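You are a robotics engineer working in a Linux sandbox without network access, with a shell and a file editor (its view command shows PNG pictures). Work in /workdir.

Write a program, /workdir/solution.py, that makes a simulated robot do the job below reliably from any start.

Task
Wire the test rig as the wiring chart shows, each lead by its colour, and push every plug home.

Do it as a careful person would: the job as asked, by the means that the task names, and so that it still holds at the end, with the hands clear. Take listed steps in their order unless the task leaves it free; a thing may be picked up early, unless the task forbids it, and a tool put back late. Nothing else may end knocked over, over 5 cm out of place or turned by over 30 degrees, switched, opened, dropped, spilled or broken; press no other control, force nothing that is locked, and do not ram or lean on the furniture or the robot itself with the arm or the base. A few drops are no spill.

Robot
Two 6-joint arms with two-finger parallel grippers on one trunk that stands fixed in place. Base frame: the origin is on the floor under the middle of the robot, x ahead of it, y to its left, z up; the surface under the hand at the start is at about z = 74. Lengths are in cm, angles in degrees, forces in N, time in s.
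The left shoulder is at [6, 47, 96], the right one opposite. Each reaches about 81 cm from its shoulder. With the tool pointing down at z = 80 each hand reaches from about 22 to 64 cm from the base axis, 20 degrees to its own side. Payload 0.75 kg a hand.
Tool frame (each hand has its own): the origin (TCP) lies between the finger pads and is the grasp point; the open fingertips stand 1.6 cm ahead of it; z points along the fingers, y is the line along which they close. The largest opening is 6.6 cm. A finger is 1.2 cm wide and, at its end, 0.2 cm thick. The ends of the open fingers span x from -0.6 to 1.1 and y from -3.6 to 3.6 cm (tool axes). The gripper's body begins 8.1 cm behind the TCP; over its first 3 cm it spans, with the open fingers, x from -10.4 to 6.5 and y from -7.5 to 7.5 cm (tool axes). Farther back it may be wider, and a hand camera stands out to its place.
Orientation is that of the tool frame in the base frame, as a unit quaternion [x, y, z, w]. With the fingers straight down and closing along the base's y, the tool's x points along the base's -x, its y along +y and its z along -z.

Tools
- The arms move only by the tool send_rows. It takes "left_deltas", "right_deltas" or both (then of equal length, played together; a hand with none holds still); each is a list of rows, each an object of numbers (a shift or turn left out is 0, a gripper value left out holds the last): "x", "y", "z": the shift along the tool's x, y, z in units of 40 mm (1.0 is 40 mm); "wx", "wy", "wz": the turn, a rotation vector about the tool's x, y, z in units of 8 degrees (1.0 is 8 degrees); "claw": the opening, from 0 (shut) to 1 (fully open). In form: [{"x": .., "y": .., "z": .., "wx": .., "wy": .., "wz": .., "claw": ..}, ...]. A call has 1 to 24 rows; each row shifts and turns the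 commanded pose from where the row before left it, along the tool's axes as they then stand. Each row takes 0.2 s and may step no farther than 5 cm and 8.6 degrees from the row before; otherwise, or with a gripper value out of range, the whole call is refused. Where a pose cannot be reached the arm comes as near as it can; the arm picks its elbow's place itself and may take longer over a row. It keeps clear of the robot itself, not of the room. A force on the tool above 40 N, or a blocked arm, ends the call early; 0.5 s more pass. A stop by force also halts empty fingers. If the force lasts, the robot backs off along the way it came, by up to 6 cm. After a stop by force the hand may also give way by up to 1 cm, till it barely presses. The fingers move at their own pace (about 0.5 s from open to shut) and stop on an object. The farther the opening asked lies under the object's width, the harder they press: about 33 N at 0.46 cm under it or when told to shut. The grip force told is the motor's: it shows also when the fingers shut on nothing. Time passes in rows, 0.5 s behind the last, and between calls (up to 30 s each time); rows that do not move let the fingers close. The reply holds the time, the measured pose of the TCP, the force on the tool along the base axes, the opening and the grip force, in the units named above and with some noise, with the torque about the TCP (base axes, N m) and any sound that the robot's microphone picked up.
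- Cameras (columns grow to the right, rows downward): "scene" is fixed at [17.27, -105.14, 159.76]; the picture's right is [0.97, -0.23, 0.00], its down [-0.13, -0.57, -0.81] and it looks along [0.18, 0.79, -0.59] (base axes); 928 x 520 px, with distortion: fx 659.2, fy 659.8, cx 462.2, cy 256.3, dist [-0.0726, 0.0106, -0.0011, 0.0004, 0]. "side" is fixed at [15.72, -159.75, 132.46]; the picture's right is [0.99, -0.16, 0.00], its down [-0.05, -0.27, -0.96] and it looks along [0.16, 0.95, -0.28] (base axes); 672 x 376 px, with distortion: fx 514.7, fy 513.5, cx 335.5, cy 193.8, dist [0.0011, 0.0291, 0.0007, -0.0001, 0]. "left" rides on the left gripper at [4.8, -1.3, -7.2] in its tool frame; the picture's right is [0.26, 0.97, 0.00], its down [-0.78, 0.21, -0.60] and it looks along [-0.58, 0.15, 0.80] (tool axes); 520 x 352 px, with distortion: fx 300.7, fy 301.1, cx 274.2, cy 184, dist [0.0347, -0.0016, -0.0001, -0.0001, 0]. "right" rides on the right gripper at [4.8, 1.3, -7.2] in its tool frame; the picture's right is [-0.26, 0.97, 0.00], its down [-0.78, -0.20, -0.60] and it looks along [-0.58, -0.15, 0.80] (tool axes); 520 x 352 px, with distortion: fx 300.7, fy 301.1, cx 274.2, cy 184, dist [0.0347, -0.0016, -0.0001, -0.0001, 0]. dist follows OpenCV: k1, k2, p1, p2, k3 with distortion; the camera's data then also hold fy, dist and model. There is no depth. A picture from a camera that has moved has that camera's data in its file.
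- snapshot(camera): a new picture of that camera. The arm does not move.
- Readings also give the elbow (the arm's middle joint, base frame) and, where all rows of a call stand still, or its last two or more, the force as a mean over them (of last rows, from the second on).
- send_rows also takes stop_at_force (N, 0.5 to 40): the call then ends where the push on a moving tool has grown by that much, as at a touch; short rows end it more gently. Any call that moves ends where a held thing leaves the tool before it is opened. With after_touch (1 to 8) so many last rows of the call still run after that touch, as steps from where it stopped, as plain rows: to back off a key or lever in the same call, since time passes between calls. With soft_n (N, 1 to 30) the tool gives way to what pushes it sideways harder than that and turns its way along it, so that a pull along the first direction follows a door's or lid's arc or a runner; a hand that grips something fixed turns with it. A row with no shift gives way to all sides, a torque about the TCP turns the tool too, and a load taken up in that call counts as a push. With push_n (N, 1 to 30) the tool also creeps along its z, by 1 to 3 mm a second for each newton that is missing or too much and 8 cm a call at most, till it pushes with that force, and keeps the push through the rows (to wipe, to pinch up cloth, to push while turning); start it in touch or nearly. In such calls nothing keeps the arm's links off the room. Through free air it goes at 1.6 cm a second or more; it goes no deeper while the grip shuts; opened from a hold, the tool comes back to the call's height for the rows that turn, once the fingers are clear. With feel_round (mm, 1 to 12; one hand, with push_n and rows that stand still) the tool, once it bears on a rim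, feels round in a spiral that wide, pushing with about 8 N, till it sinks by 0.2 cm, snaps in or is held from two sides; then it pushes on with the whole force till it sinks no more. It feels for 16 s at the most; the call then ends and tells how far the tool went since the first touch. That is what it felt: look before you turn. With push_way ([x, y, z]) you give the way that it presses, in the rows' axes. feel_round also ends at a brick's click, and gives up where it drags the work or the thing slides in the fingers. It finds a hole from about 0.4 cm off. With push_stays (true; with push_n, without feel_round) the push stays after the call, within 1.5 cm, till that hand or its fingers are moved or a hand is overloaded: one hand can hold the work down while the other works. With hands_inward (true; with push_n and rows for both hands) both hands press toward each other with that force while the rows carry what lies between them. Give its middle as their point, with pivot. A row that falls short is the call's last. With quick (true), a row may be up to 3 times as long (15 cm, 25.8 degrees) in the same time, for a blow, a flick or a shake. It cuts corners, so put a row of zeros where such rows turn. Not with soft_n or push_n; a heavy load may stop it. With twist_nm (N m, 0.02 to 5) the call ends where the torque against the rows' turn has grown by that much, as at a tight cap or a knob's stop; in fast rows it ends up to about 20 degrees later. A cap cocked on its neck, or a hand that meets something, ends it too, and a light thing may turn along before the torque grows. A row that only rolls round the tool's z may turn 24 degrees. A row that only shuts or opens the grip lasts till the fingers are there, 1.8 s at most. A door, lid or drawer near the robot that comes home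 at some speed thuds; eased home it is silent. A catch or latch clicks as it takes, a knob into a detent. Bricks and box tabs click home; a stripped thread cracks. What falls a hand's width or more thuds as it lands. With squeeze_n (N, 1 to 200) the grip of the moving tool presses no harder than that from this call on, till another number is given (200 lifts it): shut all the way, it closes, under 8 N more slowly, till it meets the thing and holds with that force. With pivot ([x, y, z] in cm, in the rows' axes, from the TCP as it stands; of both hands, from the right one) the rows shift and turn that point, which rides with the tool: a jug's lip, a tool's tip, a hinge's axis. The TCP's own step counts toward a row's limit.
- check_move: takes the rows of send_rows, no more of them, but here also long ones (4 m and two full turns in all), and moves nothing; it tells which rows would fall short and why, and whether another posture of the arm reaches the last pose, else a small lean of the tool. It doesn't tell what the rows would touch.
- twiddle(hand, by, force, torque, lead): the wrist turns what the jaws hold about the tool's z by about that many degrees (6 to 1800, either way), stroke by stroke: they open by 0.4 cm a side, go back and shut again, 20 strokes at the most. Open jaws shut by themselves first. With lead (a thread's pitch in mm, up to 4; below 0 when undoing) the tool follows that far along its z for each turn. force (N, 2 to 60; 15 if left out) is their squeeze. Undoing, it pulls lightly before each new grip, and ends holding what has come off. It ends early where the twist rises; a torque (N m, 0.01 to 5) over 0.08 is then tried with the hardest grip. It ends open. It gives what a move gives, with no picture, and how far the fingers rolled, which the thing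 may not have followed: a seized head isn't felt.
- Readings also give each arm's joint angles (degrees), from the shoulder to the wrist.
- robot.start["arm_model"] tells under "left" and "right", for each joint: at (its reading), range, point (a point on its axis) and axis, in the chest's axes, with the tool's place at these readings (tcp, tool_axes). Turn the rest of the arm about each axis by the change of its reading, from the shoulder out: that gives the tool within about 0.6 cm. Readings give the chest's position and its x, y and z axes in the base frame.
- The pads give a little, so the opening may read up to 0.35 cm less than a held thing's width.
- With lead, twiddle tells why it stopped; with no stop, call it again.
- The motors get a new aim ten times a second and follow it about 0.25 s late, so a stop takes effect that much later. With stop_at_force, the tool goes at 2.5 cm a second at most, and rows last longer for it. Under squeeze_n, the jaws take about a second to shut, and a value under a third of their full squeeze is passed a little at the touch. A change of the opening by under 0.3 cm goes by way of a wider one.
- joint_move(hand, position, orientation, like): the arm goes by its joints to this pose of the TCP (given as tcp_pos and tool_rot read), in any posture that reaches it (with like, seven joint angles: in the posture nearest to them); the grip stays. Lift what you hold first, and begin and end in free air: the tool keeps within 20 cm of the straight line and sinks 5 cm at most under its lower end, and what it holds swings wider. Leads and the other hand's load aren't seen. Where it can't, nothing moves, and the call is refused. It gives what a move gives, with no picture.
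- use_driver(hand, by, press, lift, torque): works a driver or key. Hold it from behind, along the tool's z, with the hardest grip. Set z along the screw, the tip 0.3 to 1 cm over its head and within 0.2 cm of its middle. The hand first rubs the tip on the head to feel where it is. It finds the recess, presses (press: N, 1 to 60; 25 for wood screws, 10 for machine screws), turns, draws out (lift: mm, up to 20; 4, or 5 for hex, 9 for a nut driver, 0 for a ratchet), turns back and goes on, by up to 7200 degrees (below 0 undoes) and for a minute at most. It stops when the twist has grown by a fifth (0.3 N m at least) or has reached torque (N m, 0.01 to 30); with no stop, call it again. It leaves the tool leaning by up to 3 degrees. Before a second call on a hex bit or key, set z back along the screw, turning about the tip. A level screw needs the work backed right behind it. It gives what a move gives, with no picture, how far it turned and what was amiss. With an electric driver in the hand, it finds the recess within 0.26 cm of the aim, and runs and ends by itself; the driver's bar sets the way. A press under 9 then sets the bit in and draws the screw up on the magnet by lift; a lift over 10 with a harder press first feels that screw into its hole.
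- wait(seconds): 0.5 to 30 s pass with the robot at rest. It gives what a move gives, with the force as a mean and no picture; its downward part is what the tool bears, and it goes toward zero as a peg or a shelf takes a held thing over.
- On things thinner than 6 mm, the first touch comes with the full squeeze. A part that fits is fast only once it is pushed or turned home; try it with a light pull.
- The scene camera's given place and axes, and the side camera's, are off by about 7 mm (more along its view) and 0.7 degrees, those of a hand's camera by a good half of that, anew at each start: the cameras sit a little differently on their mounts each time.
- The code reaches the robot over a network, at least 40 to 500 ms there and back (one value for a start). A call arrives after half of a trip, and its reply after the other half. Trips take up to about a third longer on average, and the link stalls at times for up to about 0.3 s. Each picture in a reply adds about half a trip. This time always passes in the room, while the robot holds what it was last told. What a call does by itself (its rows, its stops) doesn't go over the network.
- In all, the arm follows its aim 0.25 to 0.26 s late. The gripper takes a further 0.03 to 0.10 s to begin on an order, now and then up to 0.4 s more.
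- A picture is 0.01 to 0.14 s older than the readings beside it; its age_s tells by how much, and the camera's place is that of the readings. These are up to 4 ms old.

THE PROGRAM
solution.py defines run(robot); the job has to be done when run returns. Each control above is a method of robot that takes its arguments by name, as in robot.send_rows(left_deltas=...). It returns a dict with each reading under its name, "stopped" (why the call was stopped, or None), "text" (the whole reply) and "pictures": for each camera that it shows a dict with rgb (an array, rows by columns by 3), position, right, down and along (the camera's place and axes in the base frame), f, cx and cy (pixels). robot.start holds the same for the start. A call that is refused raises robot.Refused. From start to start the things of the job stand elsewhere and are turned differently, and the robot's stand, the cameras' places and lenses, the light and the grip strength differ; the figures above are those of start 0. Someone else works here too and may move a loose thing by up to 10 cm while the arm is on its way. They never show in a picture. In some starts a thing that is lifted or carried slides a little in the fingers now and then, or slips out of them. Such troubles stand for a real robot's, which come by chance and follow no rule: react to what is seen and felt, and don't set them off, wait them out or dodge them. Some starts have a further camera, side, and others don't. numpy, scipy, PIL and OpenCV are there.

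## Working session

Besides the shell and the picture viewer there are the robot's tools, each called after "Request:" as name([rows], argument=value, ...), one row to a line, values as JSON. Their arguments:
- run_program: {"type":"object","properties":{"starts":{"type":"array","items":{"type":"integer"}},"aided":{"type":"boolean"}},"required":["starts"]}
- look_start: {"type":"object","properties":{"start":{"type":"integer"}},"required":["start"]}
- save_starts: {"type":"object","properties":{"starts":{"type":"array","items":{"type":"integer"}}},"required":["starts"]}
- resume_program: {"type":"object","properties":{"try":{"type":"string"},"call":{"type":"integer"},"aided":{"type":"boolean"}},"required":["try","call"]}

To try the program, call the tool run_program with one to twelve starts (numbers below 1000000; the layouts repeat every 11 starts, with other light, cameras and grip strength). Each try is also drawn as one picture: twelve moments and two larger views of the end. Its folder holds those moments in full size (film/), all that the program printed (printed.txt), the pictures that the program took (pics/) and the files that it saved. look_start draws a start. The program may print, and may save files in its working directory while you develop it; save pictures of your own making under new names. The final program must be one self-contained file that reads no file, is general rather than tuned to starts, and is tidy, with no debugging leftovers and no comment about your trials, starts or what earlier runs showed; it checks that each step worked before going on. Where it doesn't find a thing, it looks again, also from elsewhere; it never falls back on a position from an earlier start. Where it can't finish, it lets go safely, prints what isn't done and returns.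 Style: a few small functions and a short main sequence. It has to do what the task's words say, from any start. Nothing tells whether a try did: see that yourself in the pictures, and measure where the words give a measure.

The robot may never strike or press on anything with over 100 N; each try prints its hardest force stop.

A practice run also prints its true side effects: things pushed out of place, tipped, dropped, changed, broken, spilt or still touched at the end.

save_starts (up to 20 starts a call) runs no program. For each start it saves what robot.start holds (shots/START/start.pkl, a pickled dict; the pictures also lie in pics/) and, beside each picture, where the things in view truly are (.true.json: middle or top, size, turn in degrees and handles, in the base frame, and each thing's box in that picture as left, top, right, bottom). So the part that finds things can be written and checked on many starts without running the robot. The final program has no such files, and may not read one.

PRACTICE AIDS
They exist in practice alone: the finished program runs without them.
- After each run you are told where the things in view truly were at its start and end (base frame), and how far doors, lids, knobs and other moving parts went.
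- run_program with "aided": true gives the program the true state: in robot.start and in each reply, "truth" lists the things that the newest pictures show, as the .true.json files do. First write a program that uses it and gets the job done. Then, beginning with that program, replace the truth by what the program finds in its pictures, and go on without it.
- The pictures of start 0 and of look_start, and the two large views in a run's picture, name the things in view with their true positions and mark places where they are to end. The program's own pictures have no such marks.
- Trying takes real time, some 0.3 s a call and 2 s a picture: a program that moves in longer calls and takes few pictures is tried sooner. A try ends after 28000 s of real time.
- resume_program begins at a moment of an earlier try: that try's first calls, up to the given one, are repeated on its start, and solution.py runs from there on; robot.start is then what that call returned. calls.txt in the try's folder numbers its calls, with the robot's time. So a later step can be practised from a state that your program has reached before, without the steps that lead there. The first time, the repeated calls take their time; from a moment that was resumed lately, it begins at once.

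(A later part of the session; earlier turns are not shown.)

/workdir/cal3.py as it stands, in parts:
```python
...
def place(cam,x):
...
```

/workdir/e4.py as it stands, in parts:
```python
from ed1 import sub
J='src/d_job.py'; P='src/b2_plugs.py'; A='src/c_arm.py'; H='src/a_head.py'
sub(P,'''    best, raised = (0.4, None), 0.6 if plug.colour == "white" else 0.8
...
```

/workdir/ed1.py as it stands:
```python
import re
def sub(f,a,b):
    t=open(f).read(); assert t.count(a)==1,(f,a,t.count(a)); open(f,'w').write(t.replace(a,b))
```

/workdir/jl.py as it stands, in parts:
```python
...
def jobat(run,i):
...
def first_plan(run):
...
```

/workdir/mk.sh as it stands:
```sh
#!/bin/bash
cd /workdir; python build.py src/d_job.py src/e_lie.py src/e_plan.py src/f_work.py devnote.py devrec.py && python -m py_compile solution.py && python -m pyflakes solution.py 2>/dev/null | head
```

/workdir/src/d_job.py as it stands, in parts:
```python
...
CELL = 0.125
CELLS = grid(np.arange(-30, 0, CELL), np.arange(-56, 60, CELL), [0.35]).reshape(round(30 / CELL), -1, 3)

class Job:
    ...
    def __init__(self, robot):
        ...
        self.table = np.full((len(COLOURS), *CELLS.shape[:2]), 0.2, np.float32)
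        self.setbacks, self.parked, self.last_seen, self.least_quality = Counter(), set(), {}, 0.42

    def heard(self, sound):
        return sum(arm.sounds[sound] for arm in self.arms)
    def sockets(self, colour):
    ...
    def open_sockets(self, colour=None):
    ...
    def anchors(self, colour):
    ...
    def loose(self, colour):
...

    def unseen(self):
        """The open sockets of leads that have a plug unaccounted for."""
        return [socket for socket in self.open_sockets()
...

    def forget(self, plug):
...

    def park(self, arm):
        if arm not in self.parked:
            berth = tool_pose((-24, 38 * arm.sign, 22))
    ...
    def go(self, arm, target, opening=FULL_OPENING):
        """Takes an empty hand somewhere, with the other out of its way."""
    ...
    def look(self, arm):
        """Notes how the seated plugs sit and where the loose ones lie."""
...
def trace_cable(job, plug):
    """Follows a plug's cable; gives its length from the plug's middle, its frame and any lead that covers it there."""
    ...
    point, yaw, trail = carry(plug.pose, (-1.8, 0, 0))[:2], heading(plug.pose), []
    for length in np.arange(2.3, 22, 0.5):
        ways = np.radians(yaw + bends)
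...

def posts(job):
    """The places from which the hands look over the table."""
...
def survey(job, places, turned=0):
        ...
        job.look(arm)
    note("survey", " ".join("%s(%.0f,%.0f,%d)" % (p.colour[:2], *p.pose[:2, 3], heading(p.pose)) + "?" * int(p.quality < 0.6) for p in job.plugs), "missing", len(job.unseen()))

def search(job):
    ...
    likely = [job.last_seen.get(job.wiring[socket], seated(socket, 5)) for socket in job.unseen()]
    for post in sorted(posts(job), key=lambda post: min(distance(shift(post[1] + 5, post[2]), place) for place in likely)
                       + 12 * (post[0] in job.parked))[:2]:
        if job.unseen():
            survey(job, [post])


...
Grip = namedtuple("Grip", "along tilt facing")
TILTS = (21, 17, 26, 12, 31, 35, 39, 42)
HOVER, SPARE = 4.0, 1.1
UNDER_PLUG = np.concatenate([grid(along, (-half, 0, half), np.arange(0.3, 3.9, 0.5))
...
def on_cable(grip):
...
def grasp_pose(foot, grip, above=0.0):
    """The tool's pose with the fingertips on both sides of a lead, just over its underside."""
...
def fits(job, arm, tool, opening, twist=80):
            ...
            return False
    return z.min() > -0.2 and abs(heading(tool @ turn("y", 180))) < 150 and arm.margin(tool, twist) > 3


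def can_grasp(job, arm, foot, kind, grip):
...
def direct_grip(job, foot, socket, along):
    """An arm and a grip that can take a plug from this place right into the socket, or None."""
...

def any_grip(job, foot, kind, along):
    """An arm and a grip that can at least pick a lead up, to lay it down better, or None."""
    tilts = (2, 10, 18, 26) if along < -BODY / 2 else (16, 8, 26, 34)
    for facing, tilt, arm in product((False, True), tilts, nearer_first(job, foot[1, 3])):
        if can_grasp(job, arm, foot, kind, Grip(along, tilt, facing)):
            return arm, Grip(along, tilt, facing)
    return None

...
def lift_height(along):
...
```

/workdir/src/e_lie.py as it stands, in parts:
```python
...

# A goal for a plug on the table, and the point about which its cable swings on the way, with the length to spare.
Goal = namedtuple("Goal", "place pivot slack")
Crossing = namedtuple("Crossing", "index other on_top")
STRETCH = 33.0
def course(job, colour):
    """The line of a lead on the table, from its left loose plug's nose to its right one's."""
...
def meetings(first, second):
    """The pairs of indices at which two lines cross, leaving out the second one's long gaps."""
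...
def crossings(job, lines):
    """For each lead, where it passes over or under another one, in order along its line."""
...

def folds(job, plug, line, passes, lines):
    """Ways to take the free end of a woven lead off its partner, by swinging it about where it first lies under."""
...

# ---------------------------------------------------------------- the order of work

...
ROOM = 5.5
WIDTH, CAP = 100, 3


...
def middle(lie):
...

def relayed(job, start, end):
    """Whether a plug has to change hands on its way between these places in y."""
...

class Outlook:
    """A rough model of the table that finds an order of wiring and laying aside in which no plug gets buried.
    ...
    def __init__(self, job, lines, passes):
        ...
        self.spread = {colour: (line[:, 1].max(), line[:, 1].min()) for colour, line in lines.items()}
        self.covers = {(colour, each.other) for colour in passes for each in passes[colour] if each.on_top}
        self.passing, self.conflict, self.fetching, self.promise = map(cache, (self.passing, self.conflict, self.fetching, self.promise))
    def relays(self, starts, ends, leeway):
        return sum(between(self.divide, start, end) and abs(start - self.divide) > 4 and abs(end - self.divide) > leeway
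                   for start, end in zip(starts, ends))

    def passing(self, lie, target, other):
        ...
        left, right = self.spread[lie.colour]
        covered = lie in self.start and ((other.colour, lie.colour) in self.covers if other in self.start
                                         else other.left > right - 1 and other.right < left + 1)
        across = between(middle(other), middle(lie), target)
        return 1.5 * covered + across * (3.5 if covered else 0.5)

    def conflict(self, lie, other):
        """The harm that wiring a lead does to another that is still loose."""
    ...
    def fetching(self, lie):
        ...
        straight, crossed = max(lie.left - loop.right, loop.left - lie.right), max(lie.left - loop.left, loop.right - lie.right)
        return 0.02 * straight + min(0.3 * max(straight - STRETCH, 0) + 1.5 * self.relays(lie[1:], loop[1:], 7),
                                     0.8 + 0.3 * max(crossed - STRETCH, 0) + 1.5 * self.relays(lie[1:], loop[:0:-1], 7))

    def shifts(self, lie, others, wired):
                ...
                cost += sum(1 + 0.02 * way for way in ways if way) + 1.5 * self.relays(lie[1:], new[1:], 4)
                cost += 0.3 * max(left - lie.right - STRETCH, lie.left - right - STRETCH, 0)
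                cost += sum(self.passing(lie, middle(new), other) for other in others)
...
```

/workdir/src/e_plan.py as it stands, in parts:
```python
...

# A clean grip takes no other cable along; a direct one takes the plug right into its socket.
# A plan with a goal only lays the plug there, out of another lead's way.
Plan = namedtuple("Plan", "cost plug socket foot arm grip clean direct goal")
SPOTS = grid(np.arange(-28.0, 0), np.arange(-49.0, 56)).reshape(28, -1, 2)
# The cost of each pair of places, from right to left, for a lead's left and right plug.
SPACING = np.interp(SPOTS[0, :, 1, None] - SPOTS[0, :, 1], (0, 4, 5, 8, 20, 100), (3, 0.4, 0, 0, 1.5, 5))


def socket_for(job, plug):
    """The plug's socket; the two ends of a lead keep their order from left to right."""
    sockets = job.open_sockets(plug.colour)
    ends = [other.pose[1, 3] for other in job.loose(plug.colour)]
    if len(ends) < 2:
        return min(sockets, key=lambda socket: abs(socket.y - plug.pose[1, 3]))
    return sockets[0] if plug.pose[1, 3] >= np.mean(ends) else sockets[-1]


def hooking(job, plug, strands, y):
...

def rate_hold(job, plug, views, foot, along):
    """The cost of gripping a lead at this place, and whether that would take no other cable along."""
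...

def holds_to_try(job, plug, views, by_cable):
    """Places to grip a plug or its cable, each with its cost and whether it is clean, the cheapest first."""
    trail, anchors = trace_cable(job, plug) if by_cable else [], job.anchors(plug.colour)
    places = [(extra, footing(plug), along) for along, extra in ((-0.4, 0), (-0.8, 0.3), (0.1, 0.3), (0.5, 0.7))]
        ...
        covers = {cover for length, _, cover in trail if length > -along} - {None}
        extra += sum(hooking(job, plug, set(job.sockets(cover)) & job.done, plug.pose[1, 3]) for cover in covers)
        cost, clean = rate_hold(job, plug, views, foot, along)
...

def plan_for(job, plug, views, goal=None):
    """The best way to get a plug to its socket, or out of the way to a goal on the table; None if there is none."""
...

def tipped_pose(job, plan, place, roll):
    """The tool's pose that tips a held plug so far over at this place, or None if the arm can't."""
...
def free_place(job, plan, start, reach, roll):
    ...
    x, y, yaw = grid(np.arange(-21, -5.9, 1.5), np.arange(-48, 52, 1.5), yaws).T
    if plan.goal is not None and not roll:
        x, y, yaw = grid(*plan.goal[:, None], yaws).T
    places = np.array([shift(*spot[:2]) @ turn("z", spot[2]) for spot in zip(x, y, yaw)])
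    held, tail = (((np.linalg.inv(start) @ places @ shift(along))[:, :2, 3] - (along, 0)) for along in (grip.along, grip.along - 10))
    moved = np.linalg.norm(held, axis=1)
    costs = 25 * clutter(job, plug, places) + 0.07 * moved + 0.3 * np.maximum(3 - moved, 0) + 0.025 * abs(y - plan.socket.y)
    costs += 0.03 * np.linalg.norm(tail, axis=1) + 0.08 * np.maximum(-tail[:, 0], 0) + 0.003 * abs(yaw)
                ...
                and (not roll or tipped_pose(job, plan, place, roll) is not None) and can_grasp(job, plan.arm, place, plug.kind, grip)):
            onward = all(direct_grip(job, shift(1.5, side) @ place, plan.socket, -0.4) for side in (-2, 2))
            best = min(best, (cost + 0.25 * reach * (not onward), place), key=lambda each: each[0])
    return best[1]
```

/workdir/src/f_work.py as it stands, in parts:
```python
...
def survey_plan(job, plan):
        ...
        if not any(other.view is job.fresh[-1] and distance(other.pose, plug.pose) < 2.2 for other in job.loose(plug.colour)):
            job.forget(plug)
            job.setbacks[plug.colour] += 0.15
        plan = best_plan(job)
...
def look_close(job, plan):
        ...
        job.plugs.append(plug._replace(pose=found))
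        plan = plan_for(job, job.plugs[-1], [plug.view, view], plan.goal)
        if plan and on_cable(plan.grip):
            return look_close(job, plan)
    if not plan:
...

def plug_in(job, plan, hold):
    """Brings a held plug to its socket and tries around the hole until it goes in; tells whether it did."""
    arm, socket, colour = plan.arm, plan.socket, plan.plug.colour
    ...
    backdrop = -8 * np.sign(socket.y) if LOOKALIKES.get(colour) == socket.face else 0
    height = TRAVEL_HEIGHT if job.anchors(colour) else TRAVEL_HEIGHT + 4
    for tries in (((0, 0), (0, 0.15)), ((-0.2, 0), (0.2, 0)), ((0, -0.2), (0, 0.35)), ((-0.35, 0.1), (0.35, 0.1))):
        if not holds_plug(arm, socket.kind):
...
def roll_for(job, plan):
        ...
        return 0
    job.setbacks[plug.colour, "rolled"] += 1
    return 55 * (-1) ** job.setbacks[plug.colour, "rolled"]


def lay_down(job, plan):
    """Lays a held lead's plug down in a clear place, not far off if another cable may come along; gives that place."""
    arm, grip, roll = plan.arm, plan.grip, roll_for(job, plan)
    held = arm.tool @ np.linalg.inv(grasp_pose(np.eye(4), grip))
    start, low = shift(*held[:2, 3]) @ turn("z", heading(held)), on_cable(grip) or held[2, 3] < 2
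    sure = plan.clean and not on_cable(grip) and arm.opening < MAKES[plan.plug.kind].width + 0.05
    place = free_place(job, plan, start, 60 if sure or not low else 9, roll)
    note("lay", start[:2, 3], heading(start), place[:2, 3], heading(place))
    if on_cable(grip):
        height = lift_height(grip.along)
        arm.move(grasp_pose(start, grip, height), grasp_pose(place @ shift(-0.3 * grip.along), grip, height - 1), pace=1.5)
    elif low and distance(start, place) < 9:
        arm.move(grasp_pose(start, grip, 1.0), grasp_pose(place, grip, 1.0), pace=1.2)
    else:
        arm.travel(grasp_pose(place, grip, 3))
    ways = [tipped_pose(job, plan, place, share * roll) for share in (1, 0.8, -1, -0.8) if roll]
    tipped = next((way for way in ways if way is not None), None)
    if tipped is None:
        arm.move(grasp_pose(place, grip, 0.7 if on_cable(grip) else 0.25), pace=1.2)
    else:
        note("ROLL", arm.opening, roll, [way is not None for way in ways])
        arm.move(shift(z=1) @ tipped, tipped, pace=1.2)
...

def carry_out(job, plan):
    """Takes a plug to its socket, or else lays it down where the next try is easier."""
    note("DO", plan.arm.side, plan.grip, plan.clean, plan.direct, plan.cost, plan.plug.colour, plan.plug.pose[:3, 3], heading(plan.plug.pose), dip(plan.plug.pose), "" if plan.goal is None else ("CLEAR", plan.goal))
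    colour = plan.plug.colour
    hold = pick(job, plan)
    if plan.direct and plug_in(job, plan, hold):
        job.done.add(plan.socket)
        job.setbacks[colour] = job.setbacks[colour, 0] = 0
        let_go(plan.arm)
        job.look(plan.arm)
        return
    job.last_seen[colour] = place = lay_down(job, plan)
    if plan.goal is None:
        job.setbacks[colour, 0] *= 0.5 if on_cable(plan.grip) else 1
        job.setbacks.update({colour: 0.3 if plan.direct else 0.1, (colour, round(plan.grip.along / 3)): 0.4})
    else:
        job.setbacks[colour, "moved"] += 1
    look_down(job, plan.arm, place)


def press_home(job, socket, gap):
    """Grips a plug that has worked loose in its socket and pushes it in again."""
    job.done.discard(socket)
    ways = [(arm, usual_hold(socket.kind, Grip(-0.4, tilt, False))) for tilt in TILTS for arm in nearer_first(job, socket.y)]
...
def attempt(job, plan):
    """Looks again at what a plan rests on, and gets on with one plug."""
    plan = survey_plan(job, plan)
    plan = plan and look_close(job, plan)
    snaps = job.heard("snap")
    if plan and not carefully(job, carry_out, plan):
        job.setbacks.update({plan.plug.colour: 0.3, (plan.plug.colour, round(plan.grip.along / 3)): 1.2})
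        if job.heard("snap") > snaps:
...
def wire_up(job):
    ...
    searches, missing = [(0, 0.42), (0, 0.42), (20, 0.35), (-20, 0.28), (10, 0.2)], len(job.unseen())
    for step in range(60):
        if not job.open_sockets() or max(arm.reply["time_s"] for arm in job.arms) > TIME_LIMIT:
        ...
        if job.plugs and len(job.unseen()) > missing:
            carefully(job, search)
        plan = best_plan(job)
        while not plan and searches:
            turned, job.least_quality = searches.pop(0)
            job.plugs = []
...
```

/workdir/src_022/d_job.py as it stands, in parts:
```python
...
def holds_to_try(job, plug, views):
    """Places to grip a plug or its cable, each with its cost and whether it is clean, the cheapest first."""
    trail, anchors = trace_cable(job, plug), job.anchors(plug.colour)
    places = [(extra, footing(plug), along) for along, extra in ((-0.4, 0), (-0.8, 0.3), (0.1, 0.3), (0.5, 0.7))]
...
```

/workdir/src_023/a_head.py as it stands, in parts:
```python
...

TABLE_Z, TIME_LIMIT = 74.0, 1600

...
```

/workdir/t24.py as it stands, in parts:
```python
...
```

```bash
cd /workdir && python - <<'E'
from ed1 import sub
# ---- d_job
f='src/d_job.py'
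sub(f,'CELLS = grid(np.arange(-30, 0, CELL), np.arange(-56, 60, CELL), [0.35]).reshape(round(30 / CELL), -1, 3)',
      'CELLS = grid(np.arange(-34, 0, CELL), np.arange(-60, 60, CELL), [0.35]).reshape(round(34 / CELL), -1, 3)')
sub(f,'''        self.setbacks, self.parked, self.last_seen, self.least_quality = Counter(), set(), {}, 0.42
''','''        self.setbacks, self.parked, self.last_seen, self.least_quality = Counter(), set(), {}, 0.42
        self.stale, self.errand, self.in_hand = set(), None, None
''')
sub(f,'''    def park(self, arm):
''','''    def shifted(self, colour, y):
        """Notes that a lead is about to be taken to this y, so that the table on its way has to be seen anew."""
        way = [y, *(each[1, 3] for each in self.anchors(colour) + [plug.pose for plug in self.loose(colour)])]
        self.stale.update(post for post in posts(self) if min(way) - 11 < post.y < max(way) + 11)
        self.table[COLOURS.index(colour)], self.in_hand = 0, colour

    def park(self, arm):
''')
sub(f,'for length in np.arange(2.3, 22, 0.5):','for length in np.arange(2.3, 22.5, 0.5):')
t=open(f).read()
a=t.index('def posts(job):'); b=t.index('    note("survey"')
t=t[:a]+'''Post = namedtuple("Post", "arm x y tilt")


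def posts(job):
    """The places from which the hands look over the table."""
    rows = ((-26, (2, 17, 32, 46), -12), (-14, (44, 25, 7), 0))
    return [Post(arm, x, y * arm.sign, tilt) for arm in job.arms[::-1] for x, ys, tilt in rows for y in ys]


def survey(job, places, turned=0):
    for post in sorted(places, key=lambda post: post.arm in job.parked):
        job.stale.discard(post)
        job.go(post.arm, tool_pose((post.x, post.y, 18), turned - 10 * post.arm.sign, post.tilt))
        job.look(post.arm)
'''+t[b:]
t=t.replace('''min(distance(shift(post[1] + 5, post[2]), place) for place in likely)
                       + 12 * (post[0] in job.parked))[:2]:
        if job.unseen():
            survey(job, [post])
''','''min(distance(shift(post.x + 5, post.y), place) for place in likely)
                       + 12 * (post.arm in job.parked))[:2]:
        if job.unseen():
            survey(job, [post])


def catch_up(job):
    """Looks again wherever loose leads may have been disturbed."""
    ys = [plug.pose[1, 3] for plug in job.plugs]
    survey(job, [post for post in posts(job) if post in job.stale and any(abs(post.y - y) < 12 for y in ys)])
''')
t=t.replace('''    return z.min() > -0.2 and abs(heading(tool @ turn("y", 180))) < 150 and arm.margin(tool, twist) > 3
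''','''    on_bench = z.min() > -0.2 and y.max() < BENCH_END and x.min() > arm.shoulder[0] + 13
    return on_bench and abs(heading(tool @ turn("y", 180))) < 150 and arm.margin(tool, twist) > 3
''').replace("HOVER, SPARE = 4.0, 1.1","HOVER, SPARE, BENCH_END = 4.0, 1.1, 60.0")
t=t.replace('''def any_grip(job, foot, kind, along):
    """An arm and a grip that can at least pick a lead up, to lay it down better, or None."""
''','''def any_grip(job, foot, kind, along, places=None):
    """An arm and a grip that can pick a lead up, and lay it down in one of these places if any are given; or None."""
''').replace('''        if can_grasp(job, arm, foot, kind, Grip(along, tilt, facing)):
            return arm, Grip(along, tilt, facing)
''','''        grip = Grip(along, tilt, facing)
        if all(any(can_grasp(job, arm, each, kind, grip) for each in choice) for choice in ([foot], places) if choice):
            return arm, grip
''')
open(f,'w').write(t)

# ---- e_lie
f='src/e_lie.py'
sub(f,'''# A goal for a plug on the table, and the point about which its cable swings on the way, with the length to spare.
Goal = namedtuple("Goal", "place pivot slack")''','''# Places on the table for a plug, the best first; the point about which its cable swings, and how far it may get from that.
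Goal = namedtuple("Goal", "places pivot slack")''')
t=open(f).read()
a=t.index('def folds('); b=t.index('# ---------------------------------------------------------------- the order of work')
t=t[:a]+'''def fold(job, plug, line, passes, lines):
    """The cost and the goal for taking the end of a woven lead off its partner, swung about where it first lies under."""
    under = [each for each in passes if not each.on_top]
    partners = {each.other for each in under}
    freed = under and partners & {each.other for each in passes if each.index < under[0].index}
    if not freed:
        return np.inf, None
    pivot, rest = line[under[0].index], {**lines, plug.colour: line[under[0].index:]}
    length = np.linalg.norm(np.diff(line[3:under[0].index + 1], axis=0), axis=1).sum()
    places = np.array([shift(*pivot) @ turn("z", yaw) @ shift(share * length) for yaw, share in grid(np.arange(-60, 61, 2), (0.9, 1, 1.1))])
    weights = {**dict.fromkeys(lines, 0.7), plug.colour: 4, **dict.fromkeys(partners, 10)}
    costs = np.array([0.01 * abs(heading(place)) + sum(
        weights[colour] * len(meetings(np.array([pivot + 1.5 * place[:2, 0], carry(place, (2, 0, 0))[:2]]), other))
        for colour, other in rest.items()) for place in places])
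    costs += 20 * clutter(job, plug, places) + 2.4 * shadowing(places[:, :2, 3], job.done)
    costs += 99 * ((places[:, 0, 3] > -4) | (abs(places[:, 1, 3]) > 51))
    left = sum(each.on_top and each.other in freed for each in passes if each.index > under[0].index)
    best = [places[index] for index in np.argsort(costs)[:8] if costs[index] < costs.min() + 1]
    return costs.min() + 1.5 * left + 0.05 * length + 3 * job.setbacks[plug.colour, "folded"], Goal(best, shift(*pivot), 0.85 * length)


def unweaving(job, lines, passes):
    """The plugs that can be laid so as to part two leads that are hooked into each other, the best first."""
    ways = []
    for colour, line in lines.items():
        backwards = [each._replace(index=len(line) - 2 - each.index) for each in passes[colour][::-1]]
        for plug, its_line, its_passes in zip(job.loose(colour), (line, line[::-1]), (passes[colour], backwards)):
            ways.append((*fold(job, plug, its_line, its_passes, lines), plug))
    note("folds", " ".join("%s(%.0f,%.0f)>(%.0f,%.0f,%.0f) %.1f" % (p.colour[:2], *p.pose[:2, 3], *g.places[0][:2, 3], heading(g.places[0]), c) for c, g, p in ways if g), quiet=not any(g for c, g, p in ways))
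    return [(plug, goal) for cost, goal, plug in sorted(ways, key=lambda way: way[0]) if cost < 8]


'''+t[b:]
a=t.index('def relayed('); b=t.index('class Outlook')
t=t[:a]+'''def relayed(divide, start, end, leeway):
    """Whether a plug has to change hands between these places in y, since its way crosses the divide of their reach."""
    return between(divide, start, end) and abs(start - divide) > 4 and abs(end - divide) > leeway


def tug(span):
    """The harm in taking a lead's plug this far from its loose twin, which gets dragged along."""
    return 0.5 * max(span - STRETCH, 0)


'''+t[b:]
t=t.replace('''        return sum(between(self.divide, start, end) and abs(start - self.divide) > 4 and abs(end - self.divide) > leeway
                   for start, end in zip(starts, ends))
''','''        return 1.5 * sum(relayed(self.divide, start, end, leeway) for start, end in zip(starts, ends))
''').replace("1.5 * self.relays","self.relays")
t=t.replace("0.3 * max(straight - STRETCH, 0)","tug(straight)").replace("0.3 * max(crossed - STRETCH, 0)","tug(crossed)")
t=t.replace("0.3 * max(left - lie.right - STRETCH, lie.left - right - STRETCH, 0)","tug(max(left - lie.right, lie.left - right))")
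t=t.replace("return 1.5 * covered + across * (3.5 if covered else 0.5)","return 4 * covered + across * (3 if covered else 0.5)")
t=t.replace("WIDTH, CAP = 100, 3\n","").replace("CAP)","4)").replace("< WIDTH","< 120")
open(f,'w').write(t)

# ---- e_plan
f='src/e_plan.py'
t=open(f).read()
a=t.index('# A clean grip takes'); b=t.index('def rate_hold(')
t=t[:a]+'''# A clean grip takes no other cable along; a direct one takes the plug right into its socket.
# A plan with a goal only lays the plug there, out of another lead's way.
Plan = namedtuple("Plan", "cost plug socket foot arm grip clean direct goal")


def bound_for(socket, goal):
    return goal.places[0][1, 3] if goal else socket.y


def hooking(job, plug, strands, target):
    """The harm in taking a plug to this y over the cables of these sockets, when its own cable lies under them."""
    left, right = job.sockets(plug.colour)
    beyond = [abs(target - strand.y) for strand in strands if between(strand.y, plug.pose[1, 3], target)]
    return 0.1 * max(beyond, default=0) * (1 + (left.y - right.y) / 15)


'''+t[b:]
t=t.replace('def holds_to_try(job, plug, views, by_cable):','def holds_to_try(job, plug, views, target):').replace('trace_cable(job, plug) if by_cable else [], job.anchors','trace_cable(job, plug), job.anchors').replace('& job.done, plug.pose[1, 3]) for cover','& job.done, target) for cover')
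a=t.index('def plan_for('); b=t.index('def tipped_pose(')
t=t[:a]+'''def plan_for(job, plug, views, socket, goal):
    """The best way to get a plug to its socket, or out of the way to a goal on the table; None if there is none."""
    best = None
    for cost, along, foot, clean in holds_to_try(job, plug, views, bound_for(socket, goal)):
        if best and cost > best.cost:
            break
        by_body, direct = along > -BODY / 2, None
        if clean and by_body:
            direct = any_grip(job, foot, plug.kind, along, goal.places) if goal else direct_grip(job, foot, socket, along)
        way = direct or any_grip(job, foot, plug.kind, along)
        cost += 0.8 * (by_body and not direct)
        if way and (not best or cost < best.cost):
            best = Plan(cost, plug, socket, foot, *way, clean, bool(direct), goal)
    return best


def plan_wiring(job, colour):
    """The plan for the plug of a lead that should go in first: it neither passes over its twin, nor drags or covers it."""
    divide, plans = np.mean([arm.shoulder[1] for arm in job.arms]), []

    def harm(plug, socket):
        y = plug.pose[1, 3]
        cost = 0.01 * abs(socket.y - y) + relayed(divide, y, socket.y, 7)
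        for twin, last in zip((each.pose for each in job.loose(colour) if each is not plug), set(job.sockets(colour)) - {socket}):
            cost += 4 * between(twin[1, 3], y, socket.y) + 2.4 * shadowing(twin[:2, 3], [socket]) + tug(abs(twin[1, 3] - socket.y))
            cost += 0.8 * ((y - twin[1, 3]) * (socket.y - last.y) < 0) + 1.5 * relayed(divide, twin[1, 3], last.y, 7)
        return cost

    for plug in job.loose(colour):
        plans.append(plan_for(job, plug, [plug.view], min(job.open_sockets(colour), key=lambda socket: harm(plug, socket)), None))
    return min(filter(None, plans), key=lambda plan: harm(plan.plug, plan.socket) + 0.6 * plan.cost, default=None)


def plan_laying(job, plug, goal):
    return plan_for(job, plug, [plug.view], job.open_sockets(plug.colour)[0], goal)


def plan_errand(job, errand):
    """The plan for the next plug of a lead that is to be laid aside, the leading one first; None when both are there."""
    ends = job.loose(errand.colour)
    moves = list(zip(ends, errand[1:], ends[::-1])) if len(ends) == 2 else []
    for plug, y, twin in moves[::1 if sum(y - plug.pose[1, 3] for plug, y, _ in moves) > 0 else -1]:
        if abs(y - plug.pose[1, 3]) > (2.5 if job.in_hand == errand.colour else 1.2):
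            x, yaw = grid((-7, -10, -13), (0, -25, 25)).T
            places = np.array([shift(back, y) @ turn("z", angle) for back, angle in zip(x, yaw)])
            ranks = np.argsort(25 * clutter(job, plug, places) - 0.1 * x + 0.03 * abs(yaw) + 2.4 * shadowing(places[:, :2, 3], job.done))
            plan = plan_laying(job, plug, Goal(list(places[ranks]), twin.pose, STRETCH))
            return plan and plan._replace(errand=errand)
    return None


def plans(job):
    """What to go on with, the best first: leads are unwoven and laid aside, so that wiring one buries no other."""
    if job.errand:
        yield plan_errand(job, job.errand)
    lines = {colour: course(job, colour) for colour in COLOURS if job.loose(colour)}
    passes = crossings(job, lines)
    note("over", " ".join("%s>%s@%.0f,%.0f" % (c[:2], e.other[:2], *lines[c][e.index]) for c in passes for e in passes[c] if e.on_top))
    if not job.under_way():
        yield from (plan_laying(job, plug, goal) for plug, goal in unweaving(job, lines, passes))
    outlook = Outlook(job, lines, passes)
    reluctance = {colour: job.setbacks[colour] - 1.5 * len(job.anchors(colour)) - (colour == job.in_hand) for colour in lines}
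    for _ in lines:
        lie, new = outlook.first_step(reluctance)
        yield plan_errand(job, new) if new else plan_wiring(job, lie.colour)
        reluctance[lie.colour] += 100
    yield from (plan_wiring(job, colour) for colour in lines)


def best_plan(job):
    return next(filter(None, plans(job)), None)


'''+t[b:]
t=t.replace('"cost plug socket foot arm grip clean direct goal")','"cost plug socket foot arm grip clean direct goal errand", defaults=[None])')
t=t.replace('''    if plan.goal is not None and not roll:
        x, y, yaw = grid(*plan.goal[:, None], yaws).T
''','').replace("0.025 * abs(y - plan.socket.y)","0.025 * abs(y - bound_for(plan.socket, plan.goal))")
t=t.replace('''            onward = all(direct_grip(job, shift(1.5, side) @ place, plan.socket, -0.4) for side in (-2, 2))
''','''            onward = all(any_grip(job, foot, plug.kind, -0.4, plan.goal.places) if plan.goal else direct_grip(job, foot, plan.socket, -0.4)
                         for foot in (shift(1.5, side) @ place for side in (-2, 2)))
''')
open(f,'w').write(t)
sub('src/d_job.py','''    def unseen(self):
''','''    def under_way(self):
        """Whether a lead is half laid aside or half wired, with no trouble so far."""
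        return self.errand or any(self.anchors(plug.colour) and self.setbacks[plug.colour] < 0.5 for plug in self.plugs)

    def unseen(self):
''')
E
cat src/f_work.py | sed -n 1,20p
```

```text
# ---------------------------------------------------------------- handling the plugs

def aimed(target, yaw, tilt, ahead):
    """The tool's pose that has a target at this place in the tool's frame."""
    return tool_pose(target, yaw, tilt) @ shift(*-np.array(ahead))


def look_down(job, arm, place, aside=0.0):
    """Looks at a plug's place and its cable from as steeply above as the arm can."""
    target = carry(place, (-3.5, 0, 0))
    outward = np.degrees(np.arctan2(*(target - arm.shoulder)[1::-1]))
    stances = [aimed(target, yaw + aside, tilt, ahead) for tilt in (-10, 0, 10, 20, 30, 40)
               for ahead in ((-6, 0, 17), (-5, 0, 13)) for yaw in (0, outward)]
    job.go(arm, next((stance for stance in stances if arm.margin(stance) > 3), stances[-1]))
    job.fresh.append(job.look(arm))


def survey_plan(job, plan):
    """Looks from above until the best plan rests on a fresh and steep view; gives that plan, or None."""
```

```bash
cd /workdir && python - <<'E'
from ed1 import sub
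sub('src/a_head.py','74.0, 1600','74.0, 2000')
f='src/d_job.py'
sub(f,'self.stale, self.errand, self.in_hand = set(), None, None','self.stale, self.errand, self.focus = set(), None, None')
sub(f,'self.table[COLOURS.index(colour)], self.in_hand = 0, colour','self.table[COLOURS.index(colour)] = 0')
f='src/e_plan.py'
t=open(f).read()
a=t.index('def plan_errand('); b=t.index('def best_plan(')
t=t[:a]+'''def errand_for(lie, new):
    """The moves that lay a lead anew, the leading plug's first."""
    moves = [(end, y) for end, (y, old) in enumerate(zip(new[1:], lie[1:])) if abs(y - old) > 1]
    return Errand(lie.colour, moves if middle(new) > middle(lie) else moves[::-1], 4)


def plan_errand(job, errand):
    ends, (end, y) = job.loose(errand.colour), errand.moves[0]
    if len(ends) < 2:
        return None
    x, yaw = grid((-7, -10, -13), (0, -25, 25)).T
    places = np.array([shift(back, y) @ turn("z", angle) for back, angle in zip(x, yaw)])
    costs = 25 * clutter(job, ends[end], places) - 0.1 * x + 0.03 * abs(yaw) + 2.4 * shadowing(places[:, :2, 3], job.done)
    plan = plan_laying(job, ends[end], Goal(list(places[costs.argsort()]), ends[1 - end].pose, STRETCH))
    return plan and plan._replace(errand=errand)


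def plans(job):
    """What to go on with, the best first: leads are unwoven and laid aside, so that wiring one buries no other."""
    if job.errand:
        yield plan_errand(job, job.errand)
    lines = {colour: course(job, colour) for colour in COLOURS if job.loose(colour)}
    passes = crossings(job, lines)
    note("over", " ".join("%s>%s@%.0f,%.0f" % (c[:2], e.other[:2], *lines[c][e.index]) for c in passes for e in passes[c] if e.on_top))
    if not job.under_way():
        folds = (plan_laying(job, plug, goal) for plug, goal in unweaving(job, lines, passes))
        yield from (plan for plan in folds if plan and plan.direct)
    outlook = Outlook(job, lines, passes)
    reluctance = {colour: job.setbacks[colour] - 1.5 * len(job.anchors(colour)) - 0.5 * (colour == job.focus) for colour in lines}
    for _ in lines:
        lie, new = outlook.first_step(reluctance)
        yield plan_errand(job, errand_for(lie, new)) if new else plan_wiring(job, lie.colour)
        reluctance[lie.colour] += 100
    yield from (plan_wiring(job, colour) for colour in lines)


'''+t[b:]
t=t.replace('''    return next(filter(None, plans(job)), None)
''','''    plan = next(filter(None, plans(job)), None)
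    job.focus = plan and plan.plug.colour
    return plan
''')
t=t.replace(''', defaults=[None])
''',''', defaults=[None])
# The moves that remain to lay a lead aside, each an end and its y, and how many more tries that is worth.
Errand = namedtuple("Errand", "colour moves patience")
''')
open(f,'w').write(t)

f='src/f_work.py'
sub(f,'''        plan = plan_for(job, job.plugs[-1], [plug.view, view], plan.goal)
        if plan and on_cable(plan.grip):
''','''        plan = plan_for(job, job.plugs[-1], [plug.view, view], plan.socket, plan.goal)
        if plan and on_cable(plan.grip):
''')
sub(f,'''    job.forget(plug)
    back =''','''    job.shifted(plug.colour, bound_for(plan.socket, plan.goal))
    job.forget(plug)
    back =''')
sub(f,'''def plug_in(job, plan, hold):
''','''def swing(arm, end, pivot, slack):
    """Carries a plug as high and as far back as its cable allows, so that this peels off the table and comes down behind it."""
    def behind(tool):
        return shift(-np.clip((slack - distance(tool, pivot)) / 2, 3, np.clip(tool[0, 3] + 24, 3, 13))) @ tool

    def raised(tool, most):
        room = np.sqrt(max(slack ** 2 - np.sum((tool - pivot)[:2, 3] ** 2), 0))
        return shift(z=np.clip(room, min(TRAVEL_HEIGHT, slack / 2.5), most) - tool[2, 3]) @ tool

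    line = straight_line(behind(arm.tool), behind(end), 4)
    lifted = raised(shift(min(-6.5 - arm.tool[0, 3], 0)) @ arm.tool, TRAVEL_HEIGHT)
    arm.move(lifted, *map(raised, line, np.minimum(np.linspace(14, 38, len(line) + 1)[1:], 22)), end, pace=3.3)


def plug_in(job, plan, hold):
''')
sub(f,'''    height = TRAVEL_HEIGHT if job.anchors(colour) else TRAVEL_HEIGHT + 4
''','''    height, twins = TRAVEL_HEIGHT, job.anchors(colour) + [twin.pose for twin in job.loose(colour)]
    if twins and abs(socket.y - plan.foot[1, 3]) > 10:
        swing(arm, shift(y=backdrop) @ waiting @ np.linalg.inv(hold), twins[0], STRETCH - 3 * len(job.anchors(colour)))
''')
t=open(f).read()
a=t.index('def lay_down('); b=t.index('    ways = [tipped_pose(')
t=t[:a]+'''def lay_down(job, plan):
    """Lays a held lead's plug at its goal or in a clear place, not far off if another cable may come along; gives that place."""
    arm, grip, goal, roll = plan.arm, plan.grip, plan.goal, roll_for(job, plan)
    held = arm.tool @ np.linalg.inv(grasp_pose(np.eye(4), grip))
    start, low = shift(*held[:2, 3]) @ turn("z", heading(held)), on_cable(grip) or held[2, 3] < 2
    sure = plan.clean and not on_cable(grip) and arm.opening < MAKES[plan.plug.kind].width + 0.05
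    goals = goal.places if goal and plan.direct and sure else []
    place = next((place for place in goals if can_grasp(job, arm, place, plan.plug.kind, grip)), None)
    if place is None:
        place = free_place(job, plan, start, 60 if sure or not low else 9, roll)
    note("lay", start[:2, 3], heading(start), place[:2, 3], heading(place))
    if on_cable(grip):
        height = lift_height(grip.along)
        arm.move(grasp_pose(start, grip, height), grasp_pose(place @ shift(-0.3 * grip.along), grip, height - 1), pace=1.5)
    elif goal and sure and (goals or distance(start, place) > 9):
        swing(arm, grasp_pose(place, grip, 2.5), goal.pivot, goal.slack)
    elif low and distance(start, place) < 9:
        arm.move(grasp_pose(start, grip, 1.0), grasp_pose(place, grip, 1.0), pace=1.2)
    else:
        arm.travel(grasp_pose(place, grip, 3))
'''+t[b:]
a=t.index('def carry_out('); b=t.index('def press_home(')
t=t[:a]+'''def carry_out(job, plan):
    """Takes a plug to its socket or its goal, or else lays it down where the next try is easier."""
    note("DO", plan.arm.side, plan.grip, plan.clean, plan.direct, plan.cost, plan.plug.colour, plan.plug.pose[:3, 3], heading(plan.plug.pose), dip(plan.plug.pose), plan.socket.y if plan.goal is None else ("CLEAR" if job.errand else "CLEAR FOLD", plan.goal.places[0][:2, 3]))
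    colour, errand = plan.plug.colour, job.errand
    if plan.goal:
        job.setbacks[colour, "moved" if errand else "folded"] += 0.5 if errand else 1
    hold = pick(job, plan)
    if plan.direct and not plan.goal and plug_in(job, plan, hold):
        job.done.add(plan.socket)
        job.setbacks[colour] = job.setbacks[colour, 0] = 0
        let_go(plan.arm)
        job.look(plan.arm)
        return
    job.last_seen[colour] = place = lay_down(job, plan)
    if not plan.goal or abs(place[1, 3] - bound_for(plan.socket, plan.goal)) > 2:
        job.setbacks[colour, 0] *= 0.5 if on_cable(plan.grip) else 1
        job.setbacks.update({colour: 0.3 if plan.direct else 0.1, (colour, round(plan.grip.along / 3)): 0.4})
    elif errand:
        job.errand = errand._replace(moves=errand.moves[1:]) if errand.moves[1:] else None
    look_down(job, plan.arm, place)


'''+t[b:]
t=t.replace('''    plan = survey_plan(job, plan)
    plan = plan and look_close(job, plan)
''','''    plan = survey_plan(job, plan)
    errand = plan and plan.errand
    job.errand = errand._replace(patience=errand.patience - 1) if errand and errand.patience else None
    plan = plan and look_close(job, plan)
''')
t=t.replace('''    job.setbacks[plug.colour, "rolled"] += 1
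''','''    job.setbacks.update({(plug.colour, "rolled"): 1, (plug.colour, 0): 0.6})
''')
t=t.replace('''    for step in range(60):''','''    for step in range(90):''').replace('''            carefully(job, search)
''','''            carefully(job, search)
        if not job.under_way():
            carefully(job, catch_up)
''')
open(f,'w').write(t)
sub('src/e_plan.py',"moves[::-1], 4)","moves[::-1], 6)")
E
./mk.sh; cat > t29.py <<'E'
from jl import *
import sys,jl
jl.note=lambda *a,quiet=False: quiet or print('   ',*['%.1f'%x if isinstance(x,float) else x for x in a])
for s in map(int,sys.argv[2:]):
    run=f'{sys.argv[1]}_start{s}'; job=jobat(run,first_plan(run)+1); t=time.time()
    print(s%11); p=best_plan(job)
    print('    ->',p.plug.colour,p.plug.pose[:2,3].round(),p.arm.side,p.grip,p.direct,p.errand,p.goal and p.goal.places[0][:2,3].round(),'%.1f s'%(time.time()-t))
E
timeout 560 python -u t29.py 023 33 34 35 36 37 38 39 40 41 42 43 | grep -v over
```

```text
0
    order 20.1 gr(-37/-43>-42/-48) re(41/35>52/46) or ye pu(5/-1>-18/-24) bl wh pu re gr
    -> green [ -7. -43.] right Grip(along=-0.4, tilt=16, facing=False) True Errand(colour='green', moves=[(1, -47.5), (0, -42)], patience=6) [ -7. -48.] 1.6 s
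1
    order 18.5 re(40/34>52/46) ye(-22/-27>-49/-54) wh(-9/-14>-26/-31) or pu bl wh gr ye re
    -> red [-10.  40.] left Grip(along=-0.4, tilt=16, facing=False) True Errand(colour='red', moves=[(0, 51.5), (1, 46)], patience=6) [-10.  52.] 1.5 s
2
    folds re(-7,38)>(-8,31,-20) 1.4 bl(-3,26)>(-4,14,-58) 2.1
    -> red [-7. 38.] left Grip(along=-0.4, tilt=16, facing=False) True None [-8. 31.] 1.1 s
3
    order 20.4 ye(-19/-24>-43/-48) pu(2/-4>-20/-26) or(11/5>3/-2) bl re or wh pu gr ye
    -> yellow [-10. -24.] right Grip(along=-0.4, tilt=16, facing=False) True Errand(colour='yellow', moves=[(1, -48.5), (0, -43)], patience=6) [ -7. -48.] 1.9 s
4
    folds or(-11,14)>(-15,29,60) 4.4 or(-15,10)>(-4,44,54) 5.2 bl(-10,26)>(-7,11,-22) 5.3
    -> orange [-11.  14.] left Grip(along=-0.4, tilt=16, facing=False) True None [-15.  29.] 1.5 s
5
    order 19.4 gr(-37/-43>-42/-48) ye re(44/38>52/46) or pu(5/-2>-18/-23) bl wh pu re gr
    -> green [ -9. -43.] right Grip(along=-0.4, tilt=16, facing=False) True Errand(colour='green', moves=[(1, -47.5), (0, -42)], patience=6) [ -7. -48.] 1.9 s
6
    order 21.6 re(44/38>52/46) or(16/10>40/34) gr(-25/-31>-34/-40) ye(-21/-27>-45/-50) pu(3/-3>-22/-28) bl or wh pu gr ye re
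    -> red [-8. 44.] left Grip(along=-0.4, tilt=16, facing=False) True Errand(colour='red', moves=[(0, 51.5), (1, 46)], patience=6) [-10.  52.] 2.4 s
7
    folds or(-10,11)>(-9,1,-4) 1.0 ye(-9,-25)>(20,-23,-12) 101.0 pu(-3,-2)>(-5,-17,-58) 5.2 wh(-10,-14)>(-11,-21,-12) 1.0
    -> white [-10. -14.] right Grip(along=-0.4, tilt=16, facing=False) True None [-11. -21.] 1.9 s
8
    order 22.5 re(43/37>52/46) ye(-23/-29>-50/-55) wh(-7/-13>-24/-30) pu bl(34/28>6/1) or bl wh gr ye re
    -> red [-10.  43.] left Grip(along=-0.4, tilt=16, facing=False) True Errand(colour='red', moves=[(0, 51.5), (1, 46)], patience=6) [-10.  52.] 1.6 s
9
    order 23.3 bl(26/20>23/18) re(39/33>52/46) or pu bl wh ye(-23/-28>-50/-55) gr ye re
    -> blue [-8. 20.] left Grip(along=-0.4, tilt=16, facing=False) True Errand(colour='blue', moves=[(1, 17.5), (0, 23)], patience=6) [-7. 18.] 1.8 s
10
    folds or(-10,16)>(30,9,4) 101.1 pu(-7,5)>(-13,21,60) 2.2
    -> purple [-7.  5.] left Grip(along=-0.4, tilt=16, facing=False) True None [-13.  21.] 1.0 s
```

```bash
cd /workdir && python - <<'E'
from ed1 import sub
f='src/e_lie.py'
sub(f,"np.array([pivot + 1.5 * place[:2, 0], carry(place, (2, 0, 0))[:2]])","np.array([line[under[0].index - 2], carry(place, (2, 0, 0))[:2]])")
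sub(f,"self.covers = {(colour, each.other) for colour in passes for each in passes[colour] if each.on_top}","self.covers = Counter((colour, each.other) for colour in passes for each in passes[colour] if each.on_top)")
t=open(f).read()
a=t.index('        covered = lie in self.start'); b=t.index('    def conflict(')
t=t[:a]+'''        covers = 2 * (other.left > right - 1 and other.right < left + 1)
        covers = (self.covers[other.colour, lie.colour] if other in self.start else covers) * (lie in self.start)
        across = any(between(y, end, target) for y in other[1:] for end in lie[1:])
        return 1.5 + 4.5 * (across or covers % 2) if covers else 0.5 * across

'''+t[b:]
open(f,'w').write(t)
E
timeout 560 python -u t29.py 023 33 34 35 36 37 38 39 40 41 42 43 | grep -v over; python t24.py 023 37 43 40 35
```

```text
0
    order 20.1 gr(-37/-43>-42/-48) re(41/35>52/46) or ye pu(5/-1>-18/-24) bl wh pu re gr
    -> green [ -7. -43.] right Grip(along=-0.4, tilt=16, facing=False) True Errand(colour='green', moves=[(1, -47.5), (0, -42)], patience=6) [ -7. -48.] 1.7 s
1
    order 18.5 re(40/34>52/46) ye(-22/-27>-49/-54) wh(-9/-14>-26/-31) or pu bl wh gr ye re
    -> red [-10.  40.] left Grip(along=-0.4, tilt=16, facing=False) True Errand(colour='red', moves=[(0, 51.5), (1, 46)], patience=6) [-10.  52.] 1.6 s
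2
    folds re(-7,38)>(-8,31,-20) 1.4 bl(-3,26)>(-4,14,-58) 12.1
    -> red [-7. 38.] left Grip(along=-0.4, tilt=16, facing=False) True None [-8. 31.] 1.1 s
3
    order 20.4 ye(-19/-24>-43/-48) pu(2/-4>-20/-26) or(11/5>3/-2) bl re or wh pu gr ye
    -> yellow [-10. -24.] right Grip(along=-0.4, tilt=16, facing=False) True Errand(colour='yellow', moves=[(1, -48.5), (0, -43)], patience=6) [ -7. -48.] 1.7 s
4
    folds or(-11,14)>(-10,23,12) 4.9 or(-15,10)>(-4,44,54) 5.2 bl(-10,26)>(-7,11,-22) 5.3
    -> orange [-11.  14.] left Grip(along=-0.4, tilt=16, facing=False) True None [-10.  23.] 1.5 s
5
    order 19.4 gr(-37/-43>-42/-48) ye re(44/38>52/46) or pu(5/-2>-18/-23) bl wh pu re gr
    -> green [ -9. -43.] right Grip(along=-0.4, tilt=16, facing=False) True Errand(colour='green', moves=[(1, -47.5), (0, -42)], patience=6) [ -7. -48.] 1.9 s
6
    order 21.6 re(44/38>52/46) or(16/10>40/34) bl(26/20>28/22) wh(-10/-16>14/9) gr(-25/-31>-10/-15) ye gr pu wh bl or re
    -> red [-8. 44.] left Grip(along=-0.4, tilt=16, facing=False) True Errand(colour='red', moves=[(0, 51.5), (1, 46)], patience=6) [-10.  52.] 1.8 s
7
    folds or(-10,11)>(-9,1,-4) 1.0 ye(-9,-25)>(20,-8,12) 101.0 pu(-3,-2)>(-5,-17,-58) 15.2 wh(-10,-14)>(-11,-21,-12) 1.0
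    -> white [-10. -14.] right Grip(along=-0.4, tilt=16, facing=False) True None [-11. -21.] 2.0 s
8
    order 22.5 re(43/37>52/46) ye(-23/-29>-50/-55) wh(-7/-13>-24/-30) pu bl(34/28>6/1) or bl wh gr ye re
    -> red [-10.  43.] left Grip(along=-0.4, tilt=16, facing=False) True Errand(colour='red', moves=[(0, 51.5), (1, 46)], patience=6) [-10.  52.] 1.7 s
9
    order 21.9 bl(26/20>23/18) re(39/33>52/46) or ye(-23/-28>-50/-55) pu(3/-3>-20/-26) bl wh pu gr ye re
    -> blue [-8. 20.] left Grip(along=-0.4, tilt=16, facing=False) True Errand(colour='blue', moves=[(1, 17.5), (0, 23)], patience=6) [-7. 18.] 2.0 s
10
    folds or(-10,16)>(30,1,-8) 101.2 pu(-7,5)>(-9,13,22) 5.2
    -> purple [-7.  5.] left Grip(along=-0.4, tilt=16, facing=False) True None [-9. 13.] 1.1 s
```

View /workdir/v/a.png

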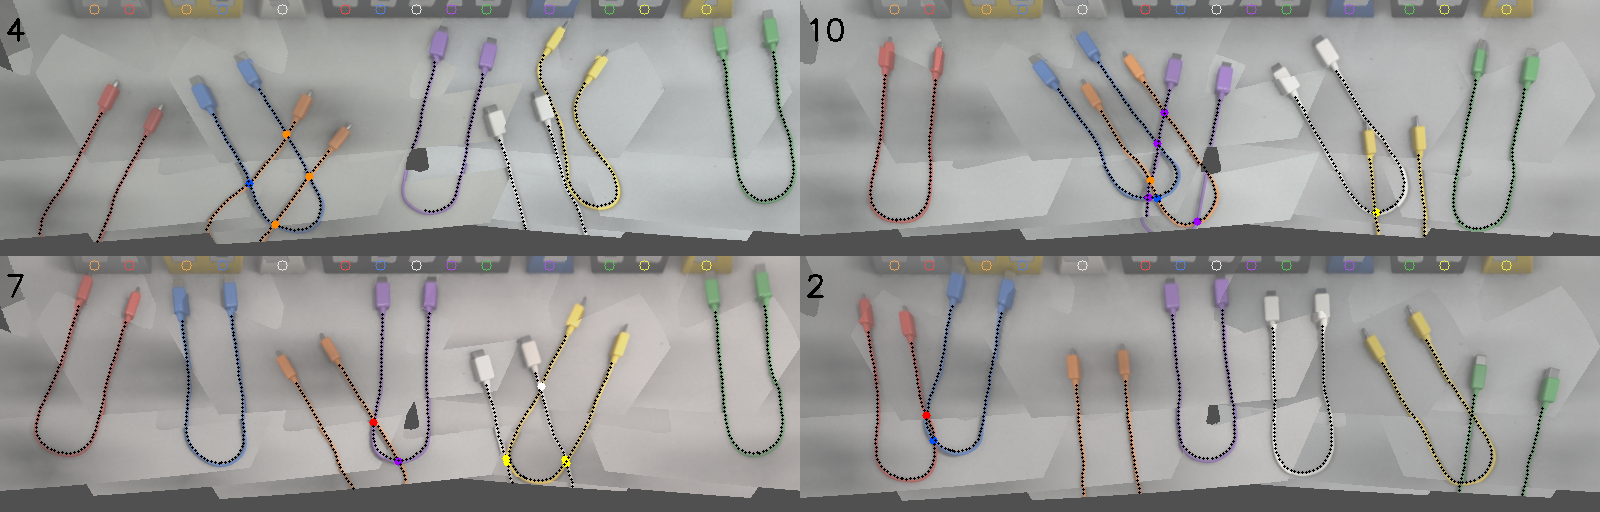

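```bash
cd /workdir && sed -i 's/74.0, 2000/74.0, 1400/' src/a_head.py && ./mk.sh; rm -rf src_024; cp -r src src_024
```

```text
(no output)
```

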